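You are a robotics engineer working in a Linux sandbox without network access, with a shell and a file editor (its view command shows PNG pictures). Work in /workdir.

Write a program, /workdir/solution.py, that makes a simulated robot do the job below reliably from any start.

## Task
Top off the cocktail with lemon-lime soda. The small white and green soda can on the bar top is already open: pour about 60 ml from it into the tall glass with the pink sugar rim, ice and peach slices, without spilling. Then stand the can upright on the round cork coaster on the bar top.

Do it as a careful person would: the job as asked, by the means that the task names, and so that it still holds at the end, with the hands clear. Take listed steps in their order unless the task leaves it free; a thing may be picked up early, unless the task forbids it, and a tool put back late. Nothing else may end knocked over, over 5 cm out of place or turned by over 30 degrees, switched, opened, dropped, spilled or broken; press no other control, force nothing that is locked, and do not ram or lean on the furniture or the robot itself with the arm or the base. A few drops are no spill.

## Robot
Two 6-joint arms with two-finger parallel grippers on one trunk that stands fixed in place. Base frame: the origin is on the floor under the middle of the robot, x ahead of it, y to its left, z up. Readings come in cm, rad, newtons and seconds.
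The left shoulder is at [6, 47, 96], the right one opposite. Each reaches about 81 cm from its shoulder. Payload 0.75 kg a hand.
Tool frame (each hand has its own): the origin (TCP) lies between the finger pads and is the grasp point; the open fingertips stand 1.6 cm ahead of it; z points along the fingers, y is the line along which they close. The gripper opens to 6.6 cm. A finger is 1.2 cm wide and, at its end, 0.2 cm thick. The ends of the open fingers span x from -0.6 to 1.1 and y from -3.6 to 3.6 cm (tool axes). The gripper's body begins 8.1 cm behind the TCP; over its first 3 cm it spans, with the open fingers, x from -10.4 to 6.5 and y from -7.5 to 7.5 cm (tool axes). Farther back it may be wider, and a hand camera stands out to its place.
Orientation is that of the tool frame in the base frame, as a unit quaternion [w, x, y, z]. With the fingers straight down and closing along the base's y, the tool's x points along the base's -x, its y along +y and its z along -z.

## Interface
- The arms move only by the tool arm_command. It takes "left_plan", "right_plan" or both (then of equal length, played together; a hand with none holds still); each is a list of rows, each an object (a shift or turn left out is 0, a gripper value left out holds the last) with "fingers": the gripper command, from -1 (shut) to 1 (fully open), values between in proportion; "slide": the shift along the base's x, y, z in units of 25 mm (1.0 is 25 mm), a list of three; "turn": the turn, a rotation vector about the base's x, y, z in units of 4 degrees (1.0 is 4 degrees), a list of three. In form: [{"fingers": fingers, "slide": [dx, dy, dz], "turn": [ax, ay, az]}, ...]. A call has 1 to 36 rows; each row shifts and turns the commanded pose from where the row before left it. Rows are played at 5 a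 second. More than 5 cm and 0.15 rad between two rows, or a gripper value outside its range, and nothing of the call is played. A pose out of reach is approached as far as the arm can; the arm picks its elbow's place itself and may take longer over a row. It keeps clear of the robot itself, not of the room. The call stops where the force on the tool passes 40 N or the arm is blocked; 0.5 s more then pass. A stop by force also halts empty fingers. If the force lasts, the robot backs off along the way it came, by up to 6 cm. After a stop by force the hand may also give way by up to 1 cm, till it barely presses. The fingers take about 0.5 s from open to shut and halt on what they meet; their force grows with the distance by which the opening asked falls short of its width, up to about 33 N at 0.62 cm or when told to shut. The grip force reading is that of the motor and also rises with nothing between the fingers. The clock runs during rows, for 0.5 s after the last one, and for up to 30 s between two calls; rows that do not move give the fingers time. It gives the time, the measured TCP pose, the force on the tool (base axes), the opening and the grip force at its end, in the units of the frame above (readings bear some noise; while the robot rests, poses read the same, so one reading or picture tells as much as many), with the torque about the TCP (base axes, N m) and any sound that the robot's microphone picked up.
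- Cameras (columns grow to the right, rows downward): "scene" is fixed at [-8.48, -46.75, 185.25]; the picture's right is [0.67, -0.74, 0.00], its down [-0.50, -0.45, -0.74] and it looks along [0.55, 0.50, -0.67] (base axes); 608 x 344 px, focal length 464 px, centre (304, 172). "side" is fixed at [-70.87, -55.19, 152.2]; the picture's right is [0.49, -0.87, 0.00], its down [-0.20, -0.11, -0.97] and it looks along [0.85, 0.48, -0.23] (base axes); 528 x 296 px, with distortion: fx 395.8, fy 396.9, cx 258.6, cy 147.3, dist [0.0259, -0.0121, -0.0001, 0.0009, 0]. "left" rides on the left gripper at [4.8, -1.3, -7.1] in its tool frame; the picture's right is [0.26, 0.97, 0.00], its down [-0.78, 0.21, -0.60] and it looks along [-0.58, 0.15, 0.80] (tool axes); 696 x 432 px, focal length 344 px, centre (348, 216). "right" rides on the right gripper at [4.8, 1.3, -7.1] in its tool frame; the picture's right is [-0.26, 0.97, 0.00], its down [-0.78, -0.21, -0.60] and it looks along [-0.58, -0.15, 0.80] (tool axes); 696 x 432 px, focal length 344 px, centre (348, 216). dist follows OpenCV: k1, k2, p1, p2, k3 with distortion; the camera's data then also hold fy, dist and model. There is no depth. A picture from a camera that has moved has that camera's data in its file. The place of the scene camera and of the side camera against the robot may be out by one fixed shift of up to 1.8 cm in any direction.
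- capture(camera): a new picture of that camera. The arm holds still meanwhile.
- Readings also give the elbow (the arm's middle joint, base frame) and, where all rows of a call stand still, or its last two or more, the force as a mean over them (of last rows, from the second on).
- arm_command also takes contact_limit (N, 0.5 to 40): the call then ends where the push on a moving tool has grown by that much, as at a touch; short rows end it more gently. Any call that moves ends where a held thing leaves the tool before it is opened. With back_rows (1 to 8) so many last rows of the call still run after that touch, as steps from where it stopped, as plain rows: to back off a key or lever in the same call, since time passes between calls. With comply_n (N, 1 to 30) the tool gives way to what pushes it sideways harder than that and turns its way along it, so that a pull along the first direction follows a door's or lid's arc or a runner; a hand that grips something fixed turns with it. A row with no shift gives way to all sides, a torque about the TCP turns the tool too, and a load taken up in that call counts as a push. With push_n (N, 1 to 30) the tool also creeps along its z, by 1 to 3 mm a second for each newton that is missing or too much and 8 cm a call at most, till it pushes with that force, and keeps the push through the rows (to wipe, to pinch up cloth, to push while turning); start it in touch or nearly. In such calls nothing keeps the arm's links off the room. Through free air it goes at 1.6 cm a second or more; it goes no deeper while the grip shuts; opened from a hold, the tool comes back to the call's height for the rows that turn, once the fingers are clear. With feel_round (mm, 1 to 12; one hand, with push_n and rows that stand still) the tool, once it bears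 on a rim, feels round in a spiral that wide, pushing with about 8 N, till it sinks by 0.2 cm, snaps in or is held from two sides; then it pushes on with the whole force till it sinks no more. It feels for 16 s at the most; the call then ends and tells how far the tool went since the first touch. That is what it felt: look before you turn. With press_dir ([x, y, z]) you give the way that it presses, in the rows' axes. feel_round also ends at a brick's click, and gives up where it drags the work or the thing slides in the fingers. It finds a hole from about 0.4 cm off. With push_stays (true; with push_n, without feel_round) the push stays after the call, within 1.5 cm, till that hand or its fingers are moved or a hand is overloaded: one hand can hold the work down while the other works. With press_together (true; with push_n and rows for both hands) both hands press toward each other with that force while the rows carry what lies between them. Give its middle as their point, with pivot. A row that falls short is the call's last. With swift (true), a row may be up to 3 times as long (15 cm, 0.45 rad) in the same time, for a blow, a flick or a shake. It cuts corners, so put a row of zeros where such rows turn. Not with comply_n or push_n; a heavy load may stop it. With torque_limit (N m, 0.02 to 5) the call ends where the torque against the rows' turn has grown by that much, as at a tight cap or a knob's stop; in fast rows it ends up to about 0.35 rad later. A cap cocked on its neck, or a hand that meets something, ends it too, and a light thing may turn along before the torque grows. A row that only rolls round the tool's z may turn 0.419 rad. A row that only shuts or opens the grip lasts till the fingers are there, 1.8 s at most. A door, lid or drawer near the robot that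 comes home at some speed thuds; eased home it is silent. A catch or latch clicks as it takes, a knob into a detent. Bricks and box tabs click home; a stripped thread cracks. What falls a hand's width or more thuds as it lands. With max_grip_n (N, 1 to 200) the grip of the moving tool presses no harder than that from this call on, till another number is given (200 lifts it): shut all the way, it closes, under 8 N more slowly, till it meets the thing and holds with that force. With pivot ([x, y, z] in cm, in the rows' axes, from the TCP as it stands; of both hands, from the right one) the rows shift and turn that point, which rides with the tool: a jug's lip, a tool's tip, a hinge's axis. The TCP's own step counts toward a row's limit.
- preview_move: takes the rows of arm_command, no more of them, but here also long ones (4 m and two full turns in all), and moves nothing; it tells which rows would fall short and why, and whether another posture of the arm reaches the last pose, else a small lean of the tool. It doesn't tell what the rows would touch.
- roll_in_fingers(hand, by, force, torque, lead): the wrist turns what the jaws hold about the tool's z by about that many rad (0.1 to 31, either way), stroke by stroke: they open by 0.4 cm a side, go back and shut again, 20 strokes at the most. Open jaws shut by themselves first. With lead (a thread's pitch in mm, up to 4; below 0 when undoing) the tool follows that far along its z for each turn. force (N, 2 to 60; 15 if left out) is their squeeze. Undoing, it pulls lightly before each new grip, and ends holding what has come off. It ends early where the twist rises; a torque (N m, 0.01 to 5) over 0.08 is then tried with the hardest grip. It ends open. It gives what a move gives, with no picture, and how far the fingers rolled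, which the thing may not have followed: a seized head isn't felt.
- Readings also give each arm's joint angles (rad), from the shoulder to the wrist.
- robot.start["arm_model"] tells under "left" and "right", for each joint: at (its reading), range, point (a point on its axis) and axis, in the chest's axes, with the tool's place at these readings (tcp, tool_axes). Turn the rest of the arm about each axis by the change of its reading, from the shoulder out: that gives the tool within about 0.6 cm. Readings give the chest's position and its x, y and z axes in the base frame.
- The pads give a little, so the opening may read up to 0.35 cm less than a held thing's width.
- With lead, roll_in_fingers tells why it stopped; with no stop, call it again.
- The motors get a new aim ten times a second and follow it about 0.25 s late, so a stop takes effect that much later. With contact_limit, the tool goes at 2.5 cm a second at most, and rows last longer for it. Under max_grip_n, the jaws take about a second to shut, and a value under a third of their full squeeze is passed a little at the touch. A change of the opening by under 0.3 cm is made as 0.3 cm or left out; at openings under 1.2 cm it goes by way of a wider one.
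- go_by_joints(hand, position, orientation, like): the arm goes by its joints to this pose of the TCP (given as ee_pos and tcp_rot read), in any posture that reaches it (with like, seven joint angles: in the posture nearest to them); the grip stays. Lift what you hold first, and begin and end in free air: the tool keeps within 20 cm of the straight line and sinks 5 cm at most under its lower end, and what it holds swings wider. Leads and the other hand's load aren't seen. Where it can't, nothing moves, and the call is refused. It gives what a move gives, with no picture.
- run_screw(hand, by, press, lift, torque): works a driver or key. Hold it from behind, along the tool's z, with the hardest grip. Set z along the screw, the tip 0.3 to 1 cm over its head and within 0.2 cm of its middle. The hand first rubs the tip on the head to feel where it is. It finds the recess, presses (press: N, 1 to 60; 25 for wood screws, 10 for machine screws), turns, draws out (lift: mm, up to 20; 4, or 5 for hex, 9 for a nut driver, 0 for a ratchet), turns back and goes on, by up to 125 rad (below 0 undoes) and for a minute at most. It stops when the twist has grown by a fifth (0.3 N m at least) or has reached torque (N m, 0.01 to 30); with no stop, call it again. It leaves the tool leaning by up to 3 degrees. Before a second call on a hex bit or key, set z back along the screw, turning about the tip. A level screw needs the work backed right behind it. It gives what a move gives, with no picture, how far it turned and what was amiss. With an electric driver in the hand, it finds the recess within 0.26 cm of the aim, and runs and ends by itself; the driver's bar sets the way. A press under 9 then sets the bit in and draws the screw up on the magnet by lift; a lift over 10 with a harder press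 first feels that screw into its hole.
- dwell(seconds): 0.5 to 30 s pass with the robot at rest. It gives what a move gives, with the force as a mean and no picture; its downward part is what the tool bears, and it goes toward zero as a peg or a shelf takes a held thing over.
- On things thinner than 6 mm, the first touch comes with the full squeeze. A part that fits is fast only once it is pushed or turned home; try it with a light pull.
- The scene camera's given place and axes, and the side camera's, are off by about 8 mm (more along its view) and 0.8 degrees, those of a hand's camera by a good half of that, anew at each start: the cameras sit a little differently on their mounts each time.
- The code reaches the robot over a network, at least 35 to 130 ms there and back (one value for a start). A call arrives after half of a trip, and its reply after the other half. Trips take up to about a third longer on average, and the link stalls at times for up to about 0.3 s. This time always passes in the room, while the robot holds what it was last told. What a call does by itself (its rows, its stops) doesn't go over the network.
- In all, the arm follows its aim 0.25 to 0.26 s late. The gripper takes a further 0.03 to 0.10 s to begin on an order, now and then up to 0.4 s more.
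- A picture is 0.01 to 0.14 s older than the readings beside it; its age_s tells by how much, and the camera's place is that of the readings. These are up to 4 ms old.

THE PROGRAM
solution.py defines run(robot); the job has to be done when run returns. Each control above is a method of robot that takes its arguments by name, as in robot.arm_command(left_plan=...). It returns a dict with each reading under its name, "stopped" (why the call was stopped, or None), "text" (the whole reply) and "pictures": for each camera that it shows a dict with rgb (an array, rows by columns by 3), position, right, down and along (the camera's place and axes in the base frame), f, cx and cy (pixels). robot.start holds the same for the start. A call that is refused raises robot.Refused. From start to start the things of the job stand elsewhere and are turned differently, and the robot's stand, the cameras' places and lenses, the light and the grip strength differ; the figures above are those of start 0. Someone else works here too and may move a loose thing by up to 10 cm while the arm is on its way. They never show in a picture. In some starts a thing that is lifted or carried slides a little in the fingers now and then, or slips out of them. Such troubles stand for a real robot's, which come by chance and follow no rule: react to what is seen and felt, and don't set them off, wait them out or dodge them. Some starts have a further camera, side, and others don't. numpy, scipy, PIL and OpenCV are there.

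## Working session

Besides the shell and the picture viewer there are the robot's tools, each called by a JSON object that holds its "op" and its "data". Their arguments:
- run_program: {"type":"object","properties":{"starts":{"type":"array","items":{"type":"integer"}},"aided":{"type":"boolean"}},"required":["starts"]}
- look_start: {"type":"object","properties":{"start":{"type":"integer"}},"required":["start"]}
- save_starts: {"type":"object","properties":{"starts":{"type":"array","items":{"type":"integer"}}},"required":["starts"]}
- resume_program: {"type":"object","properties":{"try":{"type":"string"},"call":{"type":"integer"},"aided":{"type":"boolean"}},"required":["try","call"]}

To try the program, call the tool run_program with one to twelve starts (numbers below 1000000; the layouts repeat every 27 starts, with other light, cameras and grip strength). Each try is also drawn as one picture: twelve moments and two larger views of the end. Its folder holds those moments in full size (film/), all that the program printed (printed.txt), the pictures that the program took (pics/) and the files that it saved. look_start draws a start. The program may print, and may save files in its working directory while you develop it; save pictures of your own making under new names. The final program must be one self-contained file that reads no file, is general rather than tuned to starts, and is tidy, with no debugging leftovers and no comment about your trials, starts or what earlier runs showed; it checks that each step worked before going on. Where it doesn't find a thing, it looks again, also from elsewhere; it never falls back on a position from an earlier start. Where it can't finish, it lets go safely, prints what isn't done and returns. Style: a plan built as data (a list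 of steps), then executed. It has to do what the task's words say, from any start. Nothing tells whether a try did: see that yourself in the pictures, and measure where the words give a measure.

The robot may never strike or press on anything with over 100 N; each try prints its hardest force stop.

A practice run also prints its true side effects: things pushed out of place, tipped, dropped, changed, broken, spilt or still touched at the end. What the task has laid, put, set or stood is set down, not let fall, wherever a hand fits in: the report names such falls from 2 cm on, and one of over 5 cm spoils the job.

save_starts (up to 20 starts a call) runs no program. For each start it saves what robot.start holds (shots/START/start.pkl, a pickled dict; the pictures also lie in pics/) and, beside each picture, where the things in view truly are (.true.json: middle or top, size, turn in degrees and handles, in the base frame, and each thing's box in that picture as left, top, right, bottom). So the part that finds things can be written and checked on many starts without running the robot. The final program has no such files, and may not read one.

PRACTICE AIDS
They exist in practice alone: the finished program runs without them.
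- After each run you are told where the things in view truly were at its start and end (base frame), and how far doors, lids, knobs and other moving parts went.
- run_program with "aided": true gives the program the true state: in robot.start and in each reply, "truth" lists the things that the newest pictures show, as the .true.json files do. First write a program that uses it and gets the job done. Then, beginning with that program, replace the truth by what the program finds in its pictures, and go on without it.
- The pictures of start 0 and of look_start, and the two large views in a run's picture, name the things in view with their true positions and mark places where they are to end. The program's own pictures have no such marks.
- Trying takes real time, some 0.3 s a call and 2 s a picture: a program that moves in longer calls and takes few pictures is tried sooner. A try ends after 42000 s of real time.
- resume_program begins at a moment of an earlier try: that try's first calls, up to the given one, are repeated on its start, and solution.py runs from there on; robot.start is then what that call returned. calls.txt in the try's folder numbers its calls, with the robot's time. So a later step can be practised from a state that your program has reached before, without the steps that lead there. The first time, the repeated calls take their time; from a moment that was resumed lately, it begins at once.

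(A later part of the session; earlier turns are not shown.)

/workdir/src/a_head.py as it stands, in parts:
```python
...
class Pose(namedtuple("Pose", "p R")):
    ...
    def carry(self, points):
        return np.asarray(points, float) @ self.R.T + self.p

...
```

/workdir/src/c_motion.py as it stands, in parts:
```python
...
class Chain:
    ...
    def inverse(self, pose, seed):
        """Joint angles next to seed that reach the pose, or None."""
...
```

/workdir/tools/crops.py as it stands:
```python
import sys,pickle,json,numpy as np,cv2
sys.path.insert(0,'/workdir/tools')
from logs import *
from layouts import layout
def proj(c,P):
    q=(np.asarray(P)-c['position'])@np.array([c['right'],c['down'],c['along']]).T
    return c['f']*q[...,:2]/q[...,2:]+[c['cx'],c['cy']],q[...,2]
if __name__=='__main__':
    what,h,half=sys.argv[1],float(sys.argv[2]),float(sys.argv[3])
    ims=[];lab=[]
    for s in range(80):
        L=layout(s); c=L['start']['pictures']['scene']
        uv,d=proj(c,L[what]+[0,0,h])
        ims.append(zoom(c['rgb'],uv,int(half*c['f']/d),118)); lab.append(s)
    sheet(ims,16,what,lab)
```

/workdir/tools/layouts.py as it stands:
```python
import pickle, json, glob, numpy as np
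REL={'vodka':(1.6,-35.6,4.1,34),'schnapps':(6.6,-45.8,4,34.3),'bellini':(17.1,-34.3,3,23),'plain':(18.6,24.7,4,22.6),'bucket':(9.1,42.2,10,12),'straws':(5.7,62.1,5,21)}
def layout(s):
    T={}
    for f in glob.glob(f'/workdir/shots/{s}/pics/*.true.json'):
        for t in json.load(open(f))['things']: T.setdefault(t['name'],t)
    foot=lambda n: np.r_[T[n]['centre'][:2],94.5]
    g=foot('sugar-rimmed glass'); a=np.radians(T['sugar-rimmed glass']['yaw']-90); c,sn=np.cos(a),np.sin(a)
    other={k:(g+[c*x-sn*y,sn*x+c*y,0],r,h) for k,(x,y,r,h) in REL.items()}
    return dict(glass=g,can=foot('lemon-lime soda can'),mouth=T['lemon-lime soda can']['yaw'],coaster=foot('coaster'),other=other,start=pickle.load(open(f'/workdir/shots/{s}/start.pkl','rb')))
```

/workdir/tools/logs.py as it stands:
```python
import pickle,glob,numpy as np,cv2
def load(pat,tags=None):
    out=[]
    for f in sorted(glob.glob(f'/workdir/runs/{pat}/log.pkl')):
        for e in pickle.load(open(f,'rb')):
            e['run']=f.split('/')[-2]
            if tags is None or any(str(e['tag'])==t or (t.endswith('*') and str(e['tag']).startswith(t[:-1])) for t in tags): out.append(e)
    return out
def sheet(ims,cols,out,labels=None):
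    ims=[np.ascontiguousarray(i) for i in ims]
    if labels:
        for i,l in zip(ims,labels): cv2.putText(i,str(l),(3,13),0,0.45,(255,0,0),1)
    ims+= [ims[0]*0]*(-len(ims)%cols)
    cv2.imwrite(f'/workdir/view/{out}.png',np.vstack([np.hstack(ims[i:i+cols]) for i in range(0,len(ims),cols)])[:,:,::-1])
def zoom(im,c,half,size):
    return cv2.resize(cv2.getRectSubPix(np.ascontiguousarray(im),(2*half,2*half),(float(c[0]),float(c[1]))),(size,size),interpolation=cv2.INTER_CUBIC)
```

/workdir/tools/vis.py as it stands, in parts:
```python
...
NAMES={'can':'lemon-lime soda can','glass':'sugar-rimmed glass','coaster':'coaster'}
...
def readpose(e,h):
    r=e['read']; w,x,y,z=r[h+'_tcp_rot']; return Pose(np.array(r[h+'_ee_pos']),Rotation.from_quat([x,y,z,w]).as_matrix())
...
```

{"op": "run_program", "data": {"starts": [41,47,90,33,8,46], "aided": true}}

```text
start 41: the program ran to its end; ended at 408 s after 243 calls; force stops 0; side effects: none; picture: runs/027_start41/film.png
truly, at the start (base frame, cm): lemon-lime soda can middle [41.8, -12.8, 99.4], turned 50.0 degrees; sugar-rimmed glass middle [54.4, -11.2, 105.8], turned 90.0 degrees; coaster middle [30.2, -1.7, 94.8], turned -180.0 degrees; pour spout middle [56.0, -46.8, 124.6], turned 114.0 degrees; peach vodka bottle middle [56.0, -46.8, 108.8], turned 114.0 degrees; paper straw middle [57.0, 51.3, 105.3], turned 166.0 degrees; paper straw middle [57.2, 49.9, 105.3], turned -165.0 degrees; paper straw middle [57.3, 52.1, 105.3], turned 154.0 degrees; paper straw middle [57.8, 48.8, 105.3], turned -132.0 degrees; paper straw middle [57.8, 52.9, 105.3], turned 143.0 degrees; paper straw middle [58.5, 53.5, 105.3], turned 130.0 degrees; paper straw middle [59.8, 53.9, 105.3], turned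 96.0 degrees; paper straw middle [61.8, 48.4, 105.3], turned -46.0 degrees; pint glass middle [60.1, 50.9, 102.0], turned 90.0 degrees; pour spout middle [61.0, -57.0, 125.2], turned 114.0 degrees; paper straw middle [62.5, 49.0, 105.3], turned -35.0 degrees
truly, at the end (base frame, cm): lemon-lime soda can middle [41.3, -14.1, 99.4], turned 89.0 degrees; sugar-rimmed glass middle [54.4, -11.2, 105.8], turned 90.0 degrees; coaster middle [30.2, -1.7, 94.8], turned -180.0 degrees; ring pull middle [41.3, -14.9, 104.2], turned to -0.0 degrees (shut 0.0, open 85.0); ice cube middle [52.4, -10.7, 114.0], turned 84.0 degrees; ice cube middle [55.1, -12.6, 113.9], turned 88.0 degrees; ice cube middle [53.7, -9.9, 116.6], turned 97.0 degrees; pour spout middle [56.0, -46.8, 124.6], turned 114.0 degrees; ice cube middle [55.4, -9.7, 113.9], turned 84.0 degrees; peach vodka bottle middle [56.0, -46.8, 108.8], turned 114.0 degrees; ice cube middle [57.2, 31.2, 99.5], turned 94.0 degrees; ice cube middle [59.1, 35.1, 99.3], turned 103.0 degrees; ice cube middle [60.4, 31.7, 99.4], turned -135.0 degrees; ice cube middle [61.4, 28.7, 99.3], turned 106.0 degrees; paper straw middle [57.8, 48.8, 105.3], turned -132.0 degrees
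truly, parts that move: ring pull turns from 0 (shut) to 85 (open) degrees: -0 at the start, -0 to -0 on the way, -0 at the end
Setback: the can has slid in the fingers.
Setback: the glass is not where it was.
Setback: the glass is not where it was.
Setback: the glass is not where it was.
Setback: the glass is not where it was.
Setback: the glass is not where it was.
Setback: the glass is not where it was.
Setback: the glass is not where it was.
About 0 ml of soda are in the glass.
Not done: pour 60 ml into the glass; stand the can on the coaster; clear the hands.
calls 243 clock 407.5

start 47: the program ran to its end; ended at 442 s after 281 calls; force stops 0; side effects: none; picture: runs/027_start47/film.png
truly, at the start (base frame, cm): lemon-lime soda can middle [33.4, -12.4, 99.4], turned -5.0 degrees; sugar-rimmed glass middle [54.4, -11.2, 105.8], turned 90.0 degrees; coaster middle [39.5, 6.4, 94.8], turned 164.0 degrees; pour spout middle [56.0, -46.8, 124.6], turned 114.0 degrees; peach vodka bottle middle [56.0, -46.8, 108.8], turned 114.0 degrees; paper straw middle [57.2, 49.9, 105.3], turned -165.0 degrees; paper straw middle [57.3, 52.1, 105.3], turned 154.0 degrees; paper straw middle [57.8, 48.8, 105.3], turned -132.0 degrees; paper straw middle [57.8, 52.9, 105.3], turned 143.0 degrees; paper straw middle [58.5, 53.5, 105.3], turned 130.0 degrees; paper straw middle [59.8, 53.9, 105.3], turned 96.0 degrees; paper straw middle [61.8, 48.4, 105.3], turned -46.0 degrees; pint glass middle [60.1, 50.9, 102.0], turned 90.0 degrees; pour spout middle [61.0, -57.0, 125.2], turned 114.0 degrees; paper straw middle [62.5, 49.0, 105.3], turned -35.0 degrees; peach schnapps bottle middle [61.0, -57.0, 109.1], turned 114.0 degrees
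truly, at the end (base frame, cm): lemon-lime soda can middle [39.1, 7.0, 100.0], turned 106.0 degrees; sugar-rimmed glass middle [54.4, -11.2, 105.8], turned 90.0 degrees; coaster middle [39.5, 6.4, 94.8], turned 164.0 degrees; ring pull middle [39.3, 6.2, 104.8], turned to -0.0 degrees (shut 0.0, open 85.0); ice cube middle [53.7, -9.9, 116.6], turned 97.0 degrees; pour spout middle [56.0, -46.8, 124.6], turned 114.0 degrees; peach vodka bottle middle [56.0, -46.8, 108.8], turned 114.0 degrees; ice cube middle [58.5, 26.6, 100.1], turned 48.0 degrees; ice cube middle [58.1, 28.0, 97.6], turned 106.0 degrees; paper straw middle [57.2, 49.9, 105.3], turned -165.0 degrees; paper straw middle [57.8, 48.8, 105.3], turned -132.0 degrees; ice cube middle [61.1, 25.3, 99.2], turned 108.0 degrees; ice cube middle [61.4, 28.7, 99.3], turned 106.0 degrees; paper straw middle [57.3, 52.1, 105.3], turned 154.0 degrees; ice cube middle [63.5, 26.0, 101.2], turned 84.0 degrees
truly, parts that move: ring pull turns from 0 (shut) to 85 (open) degrees: -0 at the start, -0 to -0 on the way, -0 at the end
Setback: the can slipped out of the fingers.
Setback: the can has slid in the fingers.
About 59 ml of soda are in the glass.
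calls 281 clock 442.2

start 90: the program ran to its end; ended at 441 s after 319 calls; force stops 0; side effects: none; picture: runs/027_start90/film.png
truly, at the start (base frame, cm): lemon-lime soda can middle [42.5, -20.3, 99.4], turned 89.0 degrees; sugar-rimmed glass middle [54.4, -11.2, 105.8], turned 90.0 degrees; coaster middle [40.3, -6.0, 94.8], turned -38.0 degrees; pour spout middle [56.0, -46.8, 124.6], turned 114.0 degrees; peach vodka bottle middle [56.0, -46.8, 108.8], turned 114.0 degrees; paper straw middle [57.2, 49.9, 105.3], turned -165.0 degrees; paper straw middle [57.0, 51.3, 105.3], turned 166.0 degrees; paper straw middle [57.3, 52.1, 105.3], turned 154.0 degrees; paper straw middle [57.8, 48.8, 105.3], turned -132.0 degrees; paper straw middle [57.8, 52.9, 105.3], turned 143.0 degrees; ring pull middle [42.5, -21.1, 104.2], turned to -0.0 degrees (shut 0.0, open 85.0); paper straw middle [58.5, 53.5, 105.3], turned 130.0 degrees; paper straw middle [59.8, 53.9, 105.3], turned 96.0 degrees; paper straw middle [61.8, 48.4, 105.3], turned -46.0 degrees; pour spout middle [61.0, -57.0, 125.2], turned 114.0 degrees; pint glass middle [60.1, 50.9, 102.0], turned 90.0 degrees
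truly, at the end (base frame, cm): lemon-lime soda can middle [39.7, -5.5, 100.0], turned 90.0 degrees; sugar-rimmed glass middle [54.4, -11.2, 105.8], turned 90.0 degrees; coaster middle [40.3, -6.0, 94.8], turned -38.0 degrees; ring pull middle [39.7, -6.3, 104.8], turned to -0.0 degrees (shut 0.0, open 85.0); ice cube middle [53.7, -9.9, 116.5], turned 97.0 degrees; pour spout middle [56.0, -46.8, 124.6], turned 114.0 degrees; ice cube middle [55.4, -9.7, 113.7], turned 85.0 degrees; peach vodka bottle middle [56.0, -46.8, 108.8], turned 114.0 degrees; ice cube middle [59.1, 35.1, 99.3], turned 103.0 degrees; paper straw middle [57.8, 48.8, 105.3], turned -132.0 degrees; paper straw middle [57.2, 49.9, 105.3], turned -165.0 degrees
truly, parts that move: ring pull turns from 0 (shut) to 85 (open) degrees: -0 at the start, -0 to -0 on the way, -0 at the end
Setback: the can has slid in the fingers.
Setback: the can has slid in the fingers.
Setback: the can has slid in the fingers.
Setback: the can has slid in the fingers.
About 61 ml of soda are in the glass.
calls 319 clock 441.4

start 33: the program ran to its end; ended at 415 s after 283 calls; force stops 0; side effects: none; picture: runs/027_start33/film.png
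truly, at the start (base frame, cm): lemon-lime soda can middle [41.9, -18.1, 99.4], turned 113.0 degrees; sugar-rimmed glass middle [54.4, -16.2, 105.8], turned 90.0 degrees; coaster middle [31.5, -7.5, 94.8], turned -89.0 degrees; pour spout middle [56.0, -51.8, 124.6], turned 114.0 degrees; peach vodka bottle middle [56.0, -51.8, 108.8], turned 114.0 degrees; paper straw middle [57.0, 46.3, 105.3], turned 166.0 degrees; paper straw middle [57.2, 44.9, 105.3], turned -165.0 degrees; paper straw middle [57.3, 47.1, 105.3], turned 154.0 degrees; paper straw middle [57.8, 47.9, 105.3], turned 143.0 degrees; paper straw middle [57.8, 43.8, 105.3], turned -132.0 degrees; paper straw middle [58.5, 48.5, 105.3], turned 130.0 degrees; paper straw middle [59.8, 48.9, 105.3], turned 96.0 degrees; ring pull middle [42.2, -18.9, 104.2], turned to -0.0 degrees (shut 0.0, open 85.0); pint glass middle [60.1, 45.9, 102.0], turned 90.0 degrees; paper straw middle [61.8, 43.4, 105.3], turned -46.0 degrees; paper straw middle [62.5, 44.0, 105.3], turned -35.0 degrees
truly, at the end (base frame, cm): lemon-lime soda can middle [31.5, -7.3, 100.0], turned 110.0 degrees; sugar-rimmed glass middle [54.4, -16.2, 105.8], turned 90.0 degrees; coaster middle [31.5, -7.5, 94.8], turned -89.0 degrees; ring pull middle [31.8, -8.1, 104.8], turned to -0.0 degrees (shut 0.0, open 85.0); ice cube middle [53.7, -14.9, 116.5], turned 96.0 degrees; ice cube middle [55.1, -17.6, 113.8], turned 89.0 degrees; ice cube middle [55.4, -14.7, 113.8], turned 84.0 degrees; pour spout middle [56.0, -51.8, 124.6], turned 114.0 degrees; ice cube middle [57.2, 26.2, 99.5], turned 94.0 degrees; peach vodka bottle middle [56.0, -51.8, 108.8], turned 114.0 degrees; paper straw middle [57.2, 44.9, 105.3], turned -165.0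 degrees; ice cube middle [58.5, 21.6, 100.1], turned 48.0 degrees; paper straw middle [57.8, 43.8, 105.3], turned -132.0 degrees; ice cube middle [59.1, 30.1, 99.3], turned 103.0 degrees; paper straw middle [57.0, 46.3, 105.3], turned 166.0 degrees; ice cube middle [58.1, 23.0, 97.6], turned 106.0 degrees
truly, parts that move: ring pull turns from 0 (shut) to 85 (open) degrees: -0 at the start, -0 to -0 on the way, -0 at the end
Setback: the can has slid in the fingers.
Setback: the can has slid in the fingers.
Setback: the can has slid in the fingers.
About 61 ml of soda are in the glass.
calls 283 clock 414.6

start 8: the program ran to its end; ended at 209 s after 132 calls; force stops 0; side effects: none; picture: runs/027_start8/film.png
truly, at the start (base frame, cm): lemon-lime soda can middle [53.7, -0.6, 99.4], turned -144.0 degrees; sugar-rimmed glass middle [64.0, 20.0, 105.8], turned 135.0 degrees; coaster middle [50.5, 15.8, 94.8], turned 150.0 degrees; ice cube middle [36.1, 51.9, 99.5], turned 139.0 degrees; ice cube middle [40.2, 49.6, 100.1], turned 93.0 degrees; ice cube middle [34.6, 56.0, 99.3], turned 148.0 degrees; ice cube middle [38.0, 54.6, 99.4], turned -90.0 degrees; ice cube middle [40.8, 53.1, 99.3], turned 151.0 degrees; ice cube middle [40.0, 57.6, 100.6], turned -159.0 degrees; ice cube middle [44.2, 52.6, 101.2], turned 129.0 degrees; ice cube middle [43.0, 50.5, 99.2], turned 153.0 degrees; ice cube middle [37.4, 58.0, 98.9], turned -166.0 degrees; paper straw middle [24.1, 64.8, 105.3], turned -87.0 degrees; ice bucket middle [40.6, 56.2, 100.5], turned 135.0 degrees; paper straw middle [22.9, 65.1, 105.3], turned -120.0 degrees; ice cube middle [36.2, 60.7, 99.1], turned 107.0 degrees
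truly, at the end (base frame, cm): lemon-lime soda can middle [50.0, 15.3, 100.0], turned -80.0 degrees; sugar-rimmed glass middle [64.0, 20.0, 105.8], turned 135.0 degrees; coaster middle [50.5, 15.8, 94.8], turned 150.0 degrees; ice bucket middle [40.6, 56.2, 100.5], turned 135.0 degrees; paper straw middle [24.1, 64.8, 105.3], turned -87.0 degrees; paper straw middle [22.9, 65.1, 105.3], turned -120.0 degrees; paper straw middle [21.7, 66.0, 105.3], turned -149.0 degrees; ice cube middle [62.6, 20.4, 116.5], turned 142.0 degrees; ice cube middle [65.6, 19.4, 113.8], turned 134.0 degrees
truly, parts that move: ring pull turns from 0 (shut) to 85 (open) degrees: -0 at the start, -0 to -0 on the way, -0 at the end
About 60 ml of soda are in the glass.
calls 132 clock 208.8

start 46: the program ran to its end; ended at 253 s after 162 calls; force stops 0; side effects: none; picture: runs/027_start46/film.png
truly, at the start (base frame, cm): lemon-lime soda can middle [34.0, -21.5, 99.4], turned 116.0 degrees; sugar-rimmed glass middle [54.4, -16.2, 105.8], turned 90.0 degrees; coaster middle [45.4, -0.3, 94.8], turned -152.0 degrees; pour spout middle [56.0, -51.8, 124.6], turned 114.0 degrees; peach vodka bottle middle [56.0, -51.8, 108.8], turned 114.0 degrees; paper straw middle [57.0, 46.3, 105.3], turned 166.0 degrees; paper straw middle [57.2, 44.9, 105.3], turned -165.0 degrees; paper straw middle [57.3, 47.1, 105.3], turned 154.0 degrees; paper straw middle [57.8, 47.9, 105.3], turned 143.0 degrees; paper straw middle [57.8, 43.8, 105.3], turned -132.0 degrees; paper straw middle [58.5, 48.5, 105.3], turned 130.0 degrees; paper straw middle [59.8, 48.9, 105.3], turned 96.0 degrees; pint glass middle [60.1, 45.9, 102.0], turned 90.0 degrees; paper straw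 middle [61.8, 43.4, 105.3], turned -46.0 degrees; paper straw middle [62.5, 44.0, 105.3], turned -35.0 degrees; pour spout middle [61.0, -62.0, 125.2], turned 114.0 degrees
truly, at the end (base frame, cm): lemon-lime soda can middle [45.0, 0.1, 100.0], turned 96.0 degrees; sugar-rimmed glass middle [54.4, -16.2, 105.8], turned 90.0 degrees; coaster middle [45.4, -0.3, 94.8], turned -153.0 degrees; ice cube middle [53.7, -14.9, 116.6], turned 97.0 degrees; ice cube middle [55.1, -17.6, 113.8], turned 88.0 degrees; ice cube middle [55.4, -14.7, 113.8], turned 85.0 degrees; ring pull middle [45.1, -0.7, 104.8], turned to -0.0 degrees (shut 0.0, open 85.0); pour spout middle [56.0, -51.8, 124.6], turned 114.0 degrees; ice cube middle [57.2, 26.2, 99.5], turned 94.0 degrees; peach vodka bottle middle [56.0, -51.8, 108.8], turned 114.0 degrees; paper straw middle [57.2, 44.9, 105.3], turned -165.0 degrees; ice cube middle [58.5, 21.6, 100.1], turned 48.0 degrees; paper straw middle [57.8, 43.8, 105.3], turned -132.0 degrees; ice cube middle [59.1, 30.1, 99.3], turned 103.0 degrees; paper straw middle [57.0, 46.3, 105.3], turned 166.0 degrees; ice cube middle [58.1, 23.0, 97.6], turned 106.0 degrees
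truly, parts that move: ring pull turns from 0 (shut) to 85 (open) degrees: -0 at the start, -0 to -0 on the way, -0 at the end
About 61 ml of soda are in the glass.
calls 162 clock 252.9
```

```bash
cd /workdir && for s in 41; do echo "== $s"; cut -c1-170 runs/027_start$s/dev.txt | sed -n '1,140p'; done
```

```text
== 41
0 > find_things
1    scene glass 1.09 moved [ 3.93 -2.29  0.  ] lean 0 err [-0.47  0.91 -0.02] tilt 0
1    scene can 0.88 moved [-8.66 -4.24  0.  ] lean 0 err [-0.46  0.56  0.05] tilt 0
1    scene coaster 0.91 moved [-20.52   7.14   0.  ] lean 0 err [-0.72  0.84  0.  ] tilt 0
1 > look_over
4    scene glass 1.08 moved [-0.01 -0.    0.  ] lean 0 err [-0.48  0.9  -0.02] tilt 0
4    scene can 0.89 moved [-0.  0.  0.] lean 0 err [-0.46  0.56  0.05] tilt 0
4    scene coaster 0.91 moved [ 0.02 -0.    0.  ] lean 0 err [-0.7   0.84  0.  ] tilt 0
4    left glass 0.96 moved [-4.91  2.79 -3.  ] lean 3 err [-5.03  4.08 -3.04] tilt 0
4    left coaster 0.61 moved [-3.19  1.13 -2.1 ] lean 2 err [-3.88  1.96 -2.1 ] tilt 0
4    left can 1.00 moved [-3.49  2.04 -3.  ] lean 5 err [-3.49  2.65 -2.97] tilt 0
5 > look_over
8    scene glass 1.09 moved [0.01 0.01 0.  ] lean 0 err [-0.47  0.91 -0.02] tilt 0
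8    scene can 0.87 moved [ 0.3  -0.92  0.  ] lean 0 err [-0.46  0.56  0.05] tilt 0
8    scene coaster 0.90 moved [ 0. -0.  0.] lean 0 err [-0.7   0.84  0.  ] tilt 0
8    right glass 1.04 moved [-0.36 -1.14  0.6 ] lean 1 err [-0.69 -0.32  0.58] tilt 0
8    right coaster 0.93 moved [-0.28 -1.7   1.01] lean 2 err [-0.98 -0.88  1.01] tilt 0
8    right can 1.25 moved [-0.41 -0.99  0.68] lean 1 err [-0.88 -0.49  0.73] tilt 0
9 > take_can
9 > put_back
9 > read_lid
12    scene glass 1.08 moved [-0.01 -0.01  0.  ] lean 0 err [-0.48  0.9  -0.02] tilt 0
12    scene can 0.88 moved [ 0.05 -0.15  0.  ] lean 0 err [-0.47  0.56  0.05] tilt 0
12    right can 1.18 moved [0.4  0.12 0.04] lean 0 err [-0.41 -0.5   0.69] tilt 0
12    mouth 48 lead 0.29 50.0
12 > grasp -26.4 30.0
15    mount [ 0.67 -0.32 -0.69] 0.53
15    right can 1.24 moved [-0.67  0.3  -0.81] lean 0 err [-1.11 -0.17 -0.12] tilt 0
18    right can 1.31 moved [ 0.13 -0.13 -0.11] lean 1 err [-1.01 -0.23 -0.23] tilt 0
21    right can 1.32 moved [ 0.03  0.03 -0.01] lean 1 err [-1.01 -0.21 -0.24] tilt 0
24    grip -1 5.55 [-0.01 -0.02 -0.  ]
27    label 0.80
27 > pour
27 > line_up
28    scene glass 1.08 moved [ 0.   -0.01  0.  ] lean 0 err [-0.47  0.89 -0.02] tilt 0
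28 > approach_glass
32    scene glass 1.09 moved [-0.    0.01  0.  ] lean 0 err [-0.48  0.9  -0.02] tilt 0
32    left glass 1.19 moved [ 2.34 -1.5   1.26] lean 9 err [ 0.37  0.96 -1.  ] tilt 0
32 > approach_glass
34    label 0.52
34    left glass 1.24 moved [0.   0.05 0.03] lean 9 err [ 0.34  1.01 -0.97] tilt 0
34    left can 0.99 moved [0.21 0.7  0.68] lean 10 err [3.14 2.58 0.41] tilt 2
34    WATCH tilt 0 seen 1.1 true err [0.39 0.11 0.57] -> [ 0.01 -0.73 -0.08] grip 5.3/0.5 F 9 elb 1.43
38    scene glass 1.08 moved [-0.  0.  0.] lean 0 err [-0.48  0.9  -0.02] tilt 0
38    left glass 1.21 moved [ 1.36  3.49 -3.56] lean 8 err [ 1.52  4.2  -4.53] tilt 0
38    left glass 1.25 moved [ 0.12 -0.07  0.02] lean 8 err [ 1.67  4.12 -4.52] tilt 0
39    label 0.50
39   FAILED pour the can has slid in the fingers
39 > recover
40 > take_can
40 > put_back
61    touch sank 7.6 lag -0.08 -> 0.89 [1.5, 1.4, 8.4]
61 > let_go
62    grip 1 6.61 [-0.07 -0.07  0.9 ]
64 > read_lid
67    scene glass 1.07 moved [ 0.01 -0.01  0.  ] lean 0 err [-0.47  0.89 -0.02] tilt 0
67    scene can 0.88 moved [ 0.09 -0.95  0.  ] lean 0 err [-0.56  0.48  0.05] tilt 0
67    right can 1.17 moved [0.48 0.9  0.58] lean 1 err [-0.39 -0.52  0.62] tilt 0
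67    mouth 96 lead 0.19 94.0
67 > grasp 12.7 30.0
70    mount [ 0.64 -0.29 -0.64] 0.62
70    right can 1.27 moved [ 0.28  0.11 -0.62] lean 1 err [-0.05 -0.38 -0.  ] tilt 0
73    right can 1.39 moved [ 0.2  -0.06  0.08] lean 1 err [-0.01 -0.47  0.07] tilt 0
76    right can 1.34 moved [-0.01  0.03  0.03] lean 1 err [-0.02 -0.44  0.1 ] tilt 0
79    grip -1 5.43 [-0.06  0.01 -0.09]
82    label 0.97
82 > pour
82 > line_up
83    scene glass 1.08 moved [0. 0. 0.] lean 0 err [-0.47  0.89 -0.02] tilt 0
83 > approach_glass
87    scene glass 1.09 moved [ 0.   -0.01  0.  ] lean 0 err [-0.47  0.89 -0.02] tilt 0
87    left glass 0.60 moved [-0.26  2.78  4.  ] lean 6 err [ 0.14  5.62 -0.49] tilt 0
90    scene glass 1.09 moved [-0.    0.02  0.  ] lean 0 err [-0.47  0.91 -0.02] tilt 0
90    left glass 0.57 moved [-0.14  2.88  4.  ] lean 6 err [ 0.16  5.67 -0.5 ] tilt 0
93    scene glass 1.09 moved [-0.  0.  0.] lean 0 err [-0.47  0.91 -0.02] tilt 0
93    left glass 0.53 moved [-5.81  5.99  3.98] lean 5 err [-4.77  9.76 -0.49] tilt 0
96    scene glass 1.09 moved [-0. -0.  0.] lean 0 err [-0.47  0.91 -0.02] tilt 0
96    left glass 0.40 moved [-8.41 10.6   3.95] lean 6 err [-7.52 13.82 -0.54] tilt 0
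96   FAILED line_up the glass is not where it was
96   FAILED pour the glass is not where it was
96 > recover
97 > find_things
98    scene glass 1.08 moved [ 3.92 -2.3   0.  ] lean 0 err [-0.48  0.9  -0.02] tilt 0
98 > look_over
101    scene glass 1.09 moved [0.01 0.   0.  ] lean 0 err [-0.47  0.91 -0.02] tilt 0
101    scene can 0.53 moved [-4.37  1.75  0.  ] lean 0 err [-10.43  14.13 -24.65] tilt 2
101    scene coaster 0.28 moved [-0.01  0.61  0.  ] lean 0 err [-0.63  0.88  0.  ] tilt 0
101    left glass 1.18 moved [-3.96 -1.47 -0.47] lean 8 err [-2.34  2.36 -5.01] tilt 0
101    left coaster 0.60 moved [-3.52 -1.51  2.  ] lean 4 err [-3.61  1.89 -2.4 ] tilt 0
102 > pour
102 > line_up
103    scene glass 1.08 moved [-0.01 -0.    0.  ] lean 0 err [-0.48  0.9  -0.02] tilt 0
103 > approach_glass
106    scene glass 1.08 moved [ 0. -0.  0.] lean 0 err [-0.48  0.9  -0.02] tilt 0
106    left glass 0.93 moved [ 2.67 -0.98  4.  ] lean 8 err [ 0.31  2.13 -1.02] tilt 0
109    scene glass 1.09 moved [0.01 0.   0.  ] lean 0 err [-0.47  0.91 -0.02] tilt 0
109    left glass 0.93 moved [ 2.35 -0.53  4.  ] lean 9 err [ 0.18  2.34 -1.04] tilt 0
112    scene glass 1.09 moved [-0.  0.  0.] lean 0 err [-0.47  0.91 -0.02] tilt 0
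112    left glass 0.67 moved [2.91 2.15 4.  ] lean 6 err [-0.06  4.04 -0.96] tilt 0
115    scene glass 1.09 moved [ 0. -0.  0.] lean 0 err [-0.47  0.91 -0.02] tilt 0
115    left glass 0.50 moved [-2.3   7.52  3.96] lean 6 err [-5.02 10.21 -1.  ] tilt 0
115   FAILED line_up the glass is not where it was
115   FAILED pour the glass is not where it was
115 > recover
116 > find_things
117    scene glass 1.08 moved [ 3.92 -2.3   0.  ] lean 0 err [-0.48  0.9  -0.02] tilt 0
117 > look_over
120    scene glass 1.09 moved [0.01 0.   0.  ] lean 0 err [-0.47  0.91 -0.02] tilt 0
120    scene can 0.52 moved [-4.28  1.64  0.  ] lean 0 err [-10.35  14.02 -24.55] tilt 1
120    scene coaster 0.28 moved [-0.4   0.69  0.  ] lean 0 err [-0.59  0.93  0.  ] tilt 0
120    left glass 1.15 moved [-0.    0.01 -0.04] lean 8 err [-2.29  2.33 -5.06] tilt 0
120    left coaster 0.60 moved [-0.02 -0.01  2.52] lean 5 err [-3.63  1.87 -2.35] tilt 0
121 > pour
121 > line_up
122    scene glass 1.08 moved [-0.01 -0.    0.  ] lean 0 err [-0.48  0.9  -0.02] tilt 0
122 > approach_glass
125    scene glass 1.09 moved [-0.  0.  0.] lean 0 err [-0.48  0.9  -0.02] tilt 0
125    left glass 0.95 moved [ 2.43 -0.49  4.  ] lean 9 err [ 0.22  2.4  -1.08] tilt 0
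128    scene glass 1.08 moved [0.01 0.   0.  ] lean 0 err [-0.47  0.91 -0.02] tilt 0
128    left glass 0.89 moved [ 2.31 -0.41  4.  ] lean 9 err [ 0.05  2.53 -1.07] tilt 0
131    scene glass 1.08 moved [-0.  0.  0.] lean 0 err [-0.47  0.91 -0.02] tilt 0
131    left glass 0.64 moved [2.64 2.45 4.  ] lean 6 err [-0.37  4.41 -1.  ] tilt 0
134    scene glass 1.09 moved [ 0.01 -0.01  0.  ] lean 0 err [-0.47  0.9  -0.02] tilt 0
134    left glass 0.53 moved [-2.46  7.25  3.98] lean 6 err [-5.29  9.14 -1.03] tilt 0
134   FAILED line_up the glass is not where it was
134   FAILED pour the glass is not where it was
134 > recover
135 > find_things
136    scene glass 1.08 moved [ 3.93 -2.29  0.  ] lean 0 err [-0.47  0.91 -0.02] tilt 0
136 > look_over
139    scene glass 1.09 moved [-0.  0.  0.] lean 0 err [-0.47  0.91 -0.02] tilt 0
139    scene can 0.55 moved [-4.04  1.76  0.  ] lean 0 err [-10.2   14.14 -24.55] tilt 1
139    scene coaster 0.28 moved [-0.2   0.68  0.  ] lean 0 err [-0.41  0.89  0.  ] tilt 0
139    left glass 1.14 moved [0.02 0.03 0.1 ] lean 8 err [-2.38  2.46 -4.94] tilt 0
139    left coaster 0.59 moved [ 0.06 -0.02  2.59] lean 5 err [-3.57  1.85 -2.33] tilt 0
140 > pour
140 > line_up
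141    scene glass 1.09 moved [-0.01 -0.    0.  ] lean 0 err [-0.48  0.9  -0.02] tilt 0
141 > approach_glass
144    scene glass 1.09 moved [0.01 0.   0.  ] lean 0 err [-0.47  0.91 -0.02] tilt 0
```

```bash
cd /workdir && for s in 47 90 33 8 46; do echo "== $s"; grep "label\|FAILED\|WATCH" runs/027_start$s/dev.txt | awk '/WATCH/{printf "[t%s g%s] ", $4, $(NF-4); next} /label/{printf "%s:%s ", $1, $3; next} {print ""; print}' | cut -c1-900; echo; done
```

```text
== 47
51:0.94 
53   FAILED approach_glass the can slipped out of the fingers

53   FAILED line_up the can slipped out of the fingers

53   FAILED pour the can slipped out of the fingers
78:0.95 85:0.83 [t0 g5.2/0.6] 90:0.82 [t0 g5.2/0.6] 94:0.83 [t11 g5.2/0.7] 98:0.80 [t22 g5.2/0.7] 102:0.78 [t26 g5.2/0.7] 106:0.75 [t29 g5.2/0.6] 110:0.69 [t32 g5.2/0.7] 114:0.67 [t36 g5.2/0.6] 118:0.65 [t40 g5.2/0.6] 122:0.65 [t43 g5.2/0.6] 126:0.65 [t46 g5.2/0.6] 130:0.64 [t50 g5.2/0.6] 134:0.39 
134   FAILED pour the can has slid in the fingers
183:0.96 190:0.85 [t0 g5.3/0.8] 195:0.86 [t0 g5.3/0.8] 199:0.86 [t11 g5.3/0.8] 203:0.80 [t22 g5.3/0.7] 207:0.69 [t33 g5.3/0.9] 211:0.68 [t33 g5.3/0.8] 215:0.67 [t44 g5.3/0.7] 219:0.65 [t48 g5.3/0.8] 223:0.64 [t51 g5.3/0.7] 227:0.64 [t54 g5.3/0.7] 231:0.67 [t58 g5.3/0.8] 235:0.67 [t62 g5.3/0.8] 239:0.67 [t65 g5.3/0.7] 243:0.67 [t68 g5.3/0.7] 247:0.67 [t72 g5.3/0.8] 251:0.66 [t73 g5.3/0.7] 260:0.80 [t0 g5.3/0.7] 263:0.78 [t0 g5.3/0.7] 266:0.79 [t0 g5.3/0.7] 

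== 90
27:0.36 
27   FAILED take_can the can has slid in the fingers
65:0.96 73:0.93 [t0 g5.2/0.9] 78:0.91 [t0 g5.2/0.9] 82:0.88 [t11 g5.2/0.8] 86:0.79 [t22 g5.2/0.9] 90:0.79 [t26 g5.2/0.8] 94:0.76 [t29 g5.2/0.9] 98:0.75 [t32 g5.2/0.8] 102:0.76 [t36 g5.2/0.8] 106:0.77 [t40 g5.2/0.9] 110:0.78 [t43 g5.2/0.9] 114:0.78 [t43 g5.2/0.8] 118:0.78 [t46 g5.2/0.8] 122:0.79 [t50 g5.2/0.8] 126:0.79 [t54 g5.2/0.8] 130:0.80 [t57 g5.2/1.0] 134:0.78 [t60 g5.2/1.0] 138:0.77 [t64 g5.2/1.0] 142:0.76 [t68 g5.2/1.1] 146:0.75 [t68 g5.2/1.0] 155:0.51 [t0 g5.2/1.5] 159:0.50 
159   FAILED stand_on_coaster the can has slid in the fingers
203:0.07 
203   FAILED take_can the can has slid in the fingers
234:0.94 241:0.31 
241   FAILED stand_on_coaster the can has slid in the fingers
284:0.94 291:0.92 [t0 g5.3/1.2] 298:0.88 [t0 g5.3/1.2] 304:0.91 [t0 g5.3/1.2] 

== 33
27:0.97 34:0.09 
34   FAILED line_up the can has slid in the fingers

34   FAILED pour the can has slid in the fingers
76:0.95 83:0.30 
83   FAILED line_up the can has slid in the fingers

83   FAILED pour the can has slid in the fingers
125:0.97 132:0.92 [t0 g5.2/0.7] 137:0.91 [t0 g5.2/0.8] 141:0.89 [t11 g5.2/0.9] 145:0.84 [t22 g5.2/0.9] 149:0.83 [t26 g5.2/0.8] 153:0.82 [t29 g5.2/0.8] 157:0.79 [t32 g5.2/0.9] 161:0.75 [t36 g5.2/0.9] 165:0.74 [t40 g5.2/0.9] 169:0.72 [t43 g5.2/0.9] 173:0.72 [t46 g5.2/0.8] 177:0.71 [t50 g5.2/0.8] 181:0.73 [t54 g5.2/0.9] 185:0.73 [t57 g5.2/0.8] 189:0.75 [t60 g5.2/0.8] 193:0.74 [t64 g5.2/0.8] 197:0.73 [t65 g5.2/0.9] 201:0.73 [t66 g5.2/0.9] 210:0.07 
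210   FAILED stand_on_coaster the can has slid in the fingers
254:0.95 261:0.90 [t0 g5.4/1.1] 264:0.89 [t0 g5.4/1.2] 267:0.88 [t0 g5.4/1.2] 

== 8
29:0.97 37:0.89 [t0 g5.3/1.2] 42:0.89 [t0 g5.3/1.0] 46:0.85 [t11 g5.3/1.1] 50:0.82 [t22 g5.3/1.1] 54:0.81 [t26 g5.3/1.1] 58:0.81 [t29 g5.3/1.1] 62:0.81 [t32 g5.3/1.0] 66:0.81 [t36 g5.3/1.1] 70:0.82 [t40 g5.3/1.1] 74:0.81 [t43 g5.3/1.0] 78:0.81 [t46 g5.3/0.9] 82:0.80 [t50 g5.3/1.0] 86:0.80 [t54 g5.3/1.0] 90:0.80 [t57 g5.3/0.9] 94:0.80 [t60 g5.3/1.0] 98:0.81 [t63 g5.3/1.0] 102:0.82 [t64 g5.3/0.9] 111:0.85 [t0 g5.3/0.7] 115:0.85 [t0 g5.3/0.6] 118:0.85 [t0 g5.3/0.7] 

== 46
57:0.94 64:0.85 [t0 g5.3/0.6] 69:0.85 [t0 g5.3/0.8] 73:0.80 [t11 g5.3/0.7] 77:0.80 [t22 g5.3/0.7] 81:0.81 [t26 g5.3/0.7] 85:0.80 [t29 g5.3/0.7] 89:0.81 [t32 g5.3/0.7] 93:0.79 [t36 g5.3/0.6] 97:0.78 [t40 g5.3/0.6] 101:0.79 [t43 g5.3/0.6] 105:0.78 [t46 g5.3/0.6] 109:0.78 [t50 g5.3/0.6] 113:0.78 [t54 g5.3/0.7] 117:0.77 [t57 g5.3/0.6] 121:0.76 [t60 g5.3/0.6] 125:0.77 [t64 g5.3/0.7] 129:0.78 [t68 g5.3/0.6] 133:0.78 [t69 g5.3/0.6] 142:0.87 [t0 g5.3/1.0] 145:0.87 [t0 g5.3/1.0] 148:0.87 [t0 g5.3/1.2] 
```

```bash
cd /workdir && cat tools/vis.py && for s in 41 47 90 33; do echo "== $s"; grep -B1 -A3 "label 0.[0-5]" runs/027_start$s/dev.txt | cut -c1-150; grep "grip -1\|touch" runs/027_start$s/dev.txt; done
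```

```text
import sys,time; sys.path.insert(0,'/workdir/tools')
from crops import *
exec(open('/workdir/src/a_head.py').read()); exec(open('/workdir/src/b_vision.py').read())
np.set_printoptions(precision=2,suppress=True,linewidth=200)
NAMES={'can':'lemon-lime soda can','glass':'sugar-rimmed glass','coaster':'coaster'}
def draw(v,solid,pose,k=1,im=None,col=(255,0,255)):
    if im is None: im=cv2.resize(v.rgb.astype('u1'),None,fx=k,fy=k,interpolation=cv2.INTER_CUBIC)
    e=pose.inverse().carry(v.camera.p); F=pose@upright(np.zeros(3),bearing(e))
    for p in (v.pixels(F.carry(marks_of(solid,span(e),e[2])['edge'].points))+.5)*k-.5: cv2.circle(im,(int(round(p[0])),int(round(p[1]))),1,col,-1)
    return im
def readpose(e,h):
    r=e['read']; w,x,y,z=r[h+'_tcp_rot']; return Pose(np.array(r[h+'_ee_pos']),Rotation.from_quat([x,y,z,w]).as_matrix())
def foot(e,n):
    t=e['truth'].get(NAMES[n]); return None if t is None else np.r_[t['centre'][:2],t['foot_top_z'][0]]
== 41
32 > approach_glass
34    label 0.52
34    left glass 1.24 moved [0.   0.05 0.03] lean 9 err [ 0.34  1.01 -0.97] tilt 0
34    left can 0.99 moved [0.21 0.7  0.68] lean 10 err [3.14 2.58 0.41] tilt 2
34    WATCH tilt 0 seen 1.1 true err [0.39 0.11 0.57] -> [ 0.01 -0.73 -0.08] grip 5.3/0.5 F 9 elb 1.43
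--
38    left glass 1.25 moved [ 0.12 -0.07  0.02] lean 8 err [ 1.67  4.12 -4.52] tilt 0
39    label 0.50
39   FAILED pour the can has slid in the fingers
39 > recover
40 > take_can
24    grip -1 5.55 [-0.01 -0.02 -0.  ]
61    touch sank 7.6 lag -0.08 -> 0.89 [1.5, 1.4, 8.4]
79    grip -1 5.43 [-0.06  0.01 -0.09]
239    touch sank 8.4 lag -0.23 -> 0.90 [-0.8, 2.6, 9.1]
== 47
133    LEVEL None best 5.95 (0.35, next 0.30)
134    label 0.39
134   FAILED pour the can has slid in the fingers
134 > recover
136 > take_can
23    grip -1 4.98 [-0.01 -0.13 -0.2 ]
30    touch sank 1.6 lag 0.18 -> 0.93 [1.6, 0.3, 11.3]
48    grip -1 5.4 [ 0.08  0.03 -0.02]
75    grip -1 5.38 [-0.01 -0.08 -0.09]
161    touch sank 9.2 lag 0.17 -> 1.20 [-0.8, 3.1, 8.7]
180    grip -1 5.29 [ 0.13 -0.02  0.03]
275    touch sank 2.8 lag 0.72 -> 1.18 [1.2, 7.8, 8.8]
== 90
24    grip -1 5.31 [ 0.04 -0.08 -0.05]
27    label 0.36
27   FAILED take_can the can has slid in the fingers
27 > recover
27 > take_can
--
151    left coaster 0.94 moved [-0.26  1.25 -0.38] lean 1 err [-0.8   0.73 -0.93] tilt 0
155    label 0.51
155    left coaster 0.93 moved [-0.08  0.09  0.13] lean 2 err [-0.88  0.81 -0.8 ] tilt 0
155    left can 1.11 moved [-0.63 -0.49 -0.16] lean 4 err [-0.92  0.03 -0.96] tilt 3
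155    WATCH tilt 0 seen 0.8 true err [-0.96 -0.07 -0.14] -> [-0.3   0.37 -0.03] grip 5.2/1.5 F 7 elb 1.68
159    label 0.50
159   FAILED stand_on_coaster the can has slid in the fingers
159 > recover
161 > take_can
--
200    grip -1 5.37 [-0.07  0.09  0.01]
203    label 0.07
203   FAILED take_can the can has slid in the fingers
203 > recover
203 > take_can
--
237    left coaster 0.93 moved [-0.22 -0.18  0.04] lean 3 err [-0.93  0.58 -0.89] tilt 0
241    label 0.31
241   FAILED stand_on_coaster the can has slid in the fingers
241 > recover
242 > take_can
24    grip -1 5.31 [ 0.04 -0.08 -0.05]
44    touch sank 6.8 lag -0.62 -> 0.78 [1.2, 0.9, 8.8]
62    grip -1 5.31 [ 0.07 -0.1  -0.05]
182    touch sank 8.0 lag 0.19 -> 1.22 [1.0, 2.1, 12.0]
200    grip -1 5.37 [-0.07  0.09  0.01]
210    touch sank 2.8 lag -0.40 -> 0.80 [1.4, 0.3, 8.7]
231    grip -1 5.4 [ 0.02 -0.03 -0.05]
263    touch sank 7.6 lag -0.26 -> 0.97 [2.6, 0.0, 9.8]
281    grip -1 5.43 [-0.06 -0.05 -0.04]
313    touch sank 2.8 lag 0.36 -> 1.39 [-0.3, 2.6, 12.3]
== 33
32 > approach_glass
34    label 0.09
34   FAILED line_up the can has slid in the fingers
34   FAILED pour the can has slid in the fingers
34 > recover
--
81 > approach_glass
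83    label 0.30
83   FAILED line_up the can has slid in the fingers
83   FAILED pour the can has slid in the fingers
83 > recover
--
206    left coaster 0.95 moved [-0.71 -0.07 -0.46] lean 3 err [-0.16 -0.61  0.58] tilt 0
210    label 0.07
210   FAILED stand_on_coaster the can has slid in the fingers
210 > recover
211 > take_can
24    grip -1 5.33 [0.05 0.03 0.  ]
55    touch sank 7.6 lag 0.11 -> 0.82 [1.3, 1.1, 8.8]
73    grip -1 5.29 [0.03 0.07 0.01]
104    touch sank 7.6 lag 0.06 -> 1.00 [-1.4, 2.7, 11.1]
122    grip -1 5.31 [ 0.11 -0.08 -0.11]
233    touch sank 7.2 lag -0.17 -> 0.91 [0.6, 2.6, 9.1]
251    grip -1 5.28 [0.07 0.01 0.08]
277    touch sank 2.4 lag 0.19 -> 1.07 [-1.1, 1.7, 10.6]
```

```bash
cd /workdir/tools && cat crops.py | head -40; cat > t_slid.py <<'EOF'
from vis import *
ims=[];lab=[]
for run,ns in (('027_start41',(25,27,34,39)),('027_start47',(76,130,134,181)),('027_start90',(25,27,63,155)),('027_start90',(201,203,232,241)),('027_start33',(25,34,74,83)),('027_start33',(123,201,210,252))):
    es={e['n']:e for e in load(run)}
    for n in ns:
        e=es.get(n)
        if e is None or e['cam']!='right': print('no',run,n,[k for k in es if abs(k-n)<3 and es[k]['cam']=='right']); continue
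        t=e['truth'].get(NAMES['can']); T=readpose(e,'right')
        ims.append(cv2.resize(e['pic']['rgb'][::-1,::-1][:,130:570],(275,270),interpolation=cv2.INTER_AREA)); lab.append('%s %d'%(run[-2:],n))
        if t: print(run,n,T.inverse().carry(t['centre']),t['tilt'])
sheet(ims,6,'a',lab)
EOF
python t_slid.py
```

```text
import sys,pickle,json,numpy as np,cv2
sys.path.insert(0,'/workdir/tools')
from logs import *
from layouts import layout
def proj(c,P):
    q=(np.asarray(P)-c['position'])@np.array([c['right'],c['down'],c['along']]).T
    return c['f']*q[...,:2]/q[...,2:]+[c['cx'],c['cy']],q[...,2]
if __name__=='__main__':
    what,h,half=sys.argv[1],float(sys.argv[2]),float(sys.argv[3])
    ims=[];lab=[]
    for s in range(80):
        L=layout(s); c=L['start']['pictures']['scene']
        uv,d=proj(c,L[what]+[0,0,h])
        ims.append(zoom(c['rgb'],uv,int(half*c['f']/d),118)); lab.append(s)
    sheet(ims,16,what,lab)
027_start41 25 [-0.19  0.26  0.36] 0
027_start41 27 [-0.18  0.22  0.43] 1
027_start41 34 [0.09 0.02 0.57] 2
027_start41 39 [0.03 0.1  0.54] 3
027_start47 76 [ 0.35  0.29 -0.17] 0
027_start47 130 [ 0.55 -0.04 -0.24] 47
027_start47 134 [ 0.62 -0.07 -0.39] 51
027_start47 181 [ 0.49  0.32 -0.24] 0
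027_start90 25 [ 0.65  1.07 -0.7 ] 0
027_start90 27 [ 0.67  1.02 -0.9 ] 1
027_start90 63 [ 0.78  1.16 -0.74] 0
027_start90 155 [ 0.64  1.06 -0.8 ] 3
027_start90 201 [ 0.64  1.19 -0.43] 0
027_start90 203 [3.64 1.24 1.73] 15
027_start90 232 [ 0.57  1.14 -0.51] 0
027_start90 241 [ 0.46  1.04 -0.6 ] 1
027_start33 25 [ 0.87  0.26 -0.34] 0
027_start33 34 [ 1.    0.18 -0.7 ] 1
027_start33 74 [ 0.92  0.26 -0.3 ] 0
027_start33 83 [ 0.87  0.24 -0.53] 1
027_start33 123 [ 0.79  0.24 -0.39] 0
027_start33 201 [ 0.71  0.14 -0.46] 65
027_start33 210 [ 1.52  0.38 -0.61] 6
027_start33 252 [ 0.96  0.25 -0.34] 0
```

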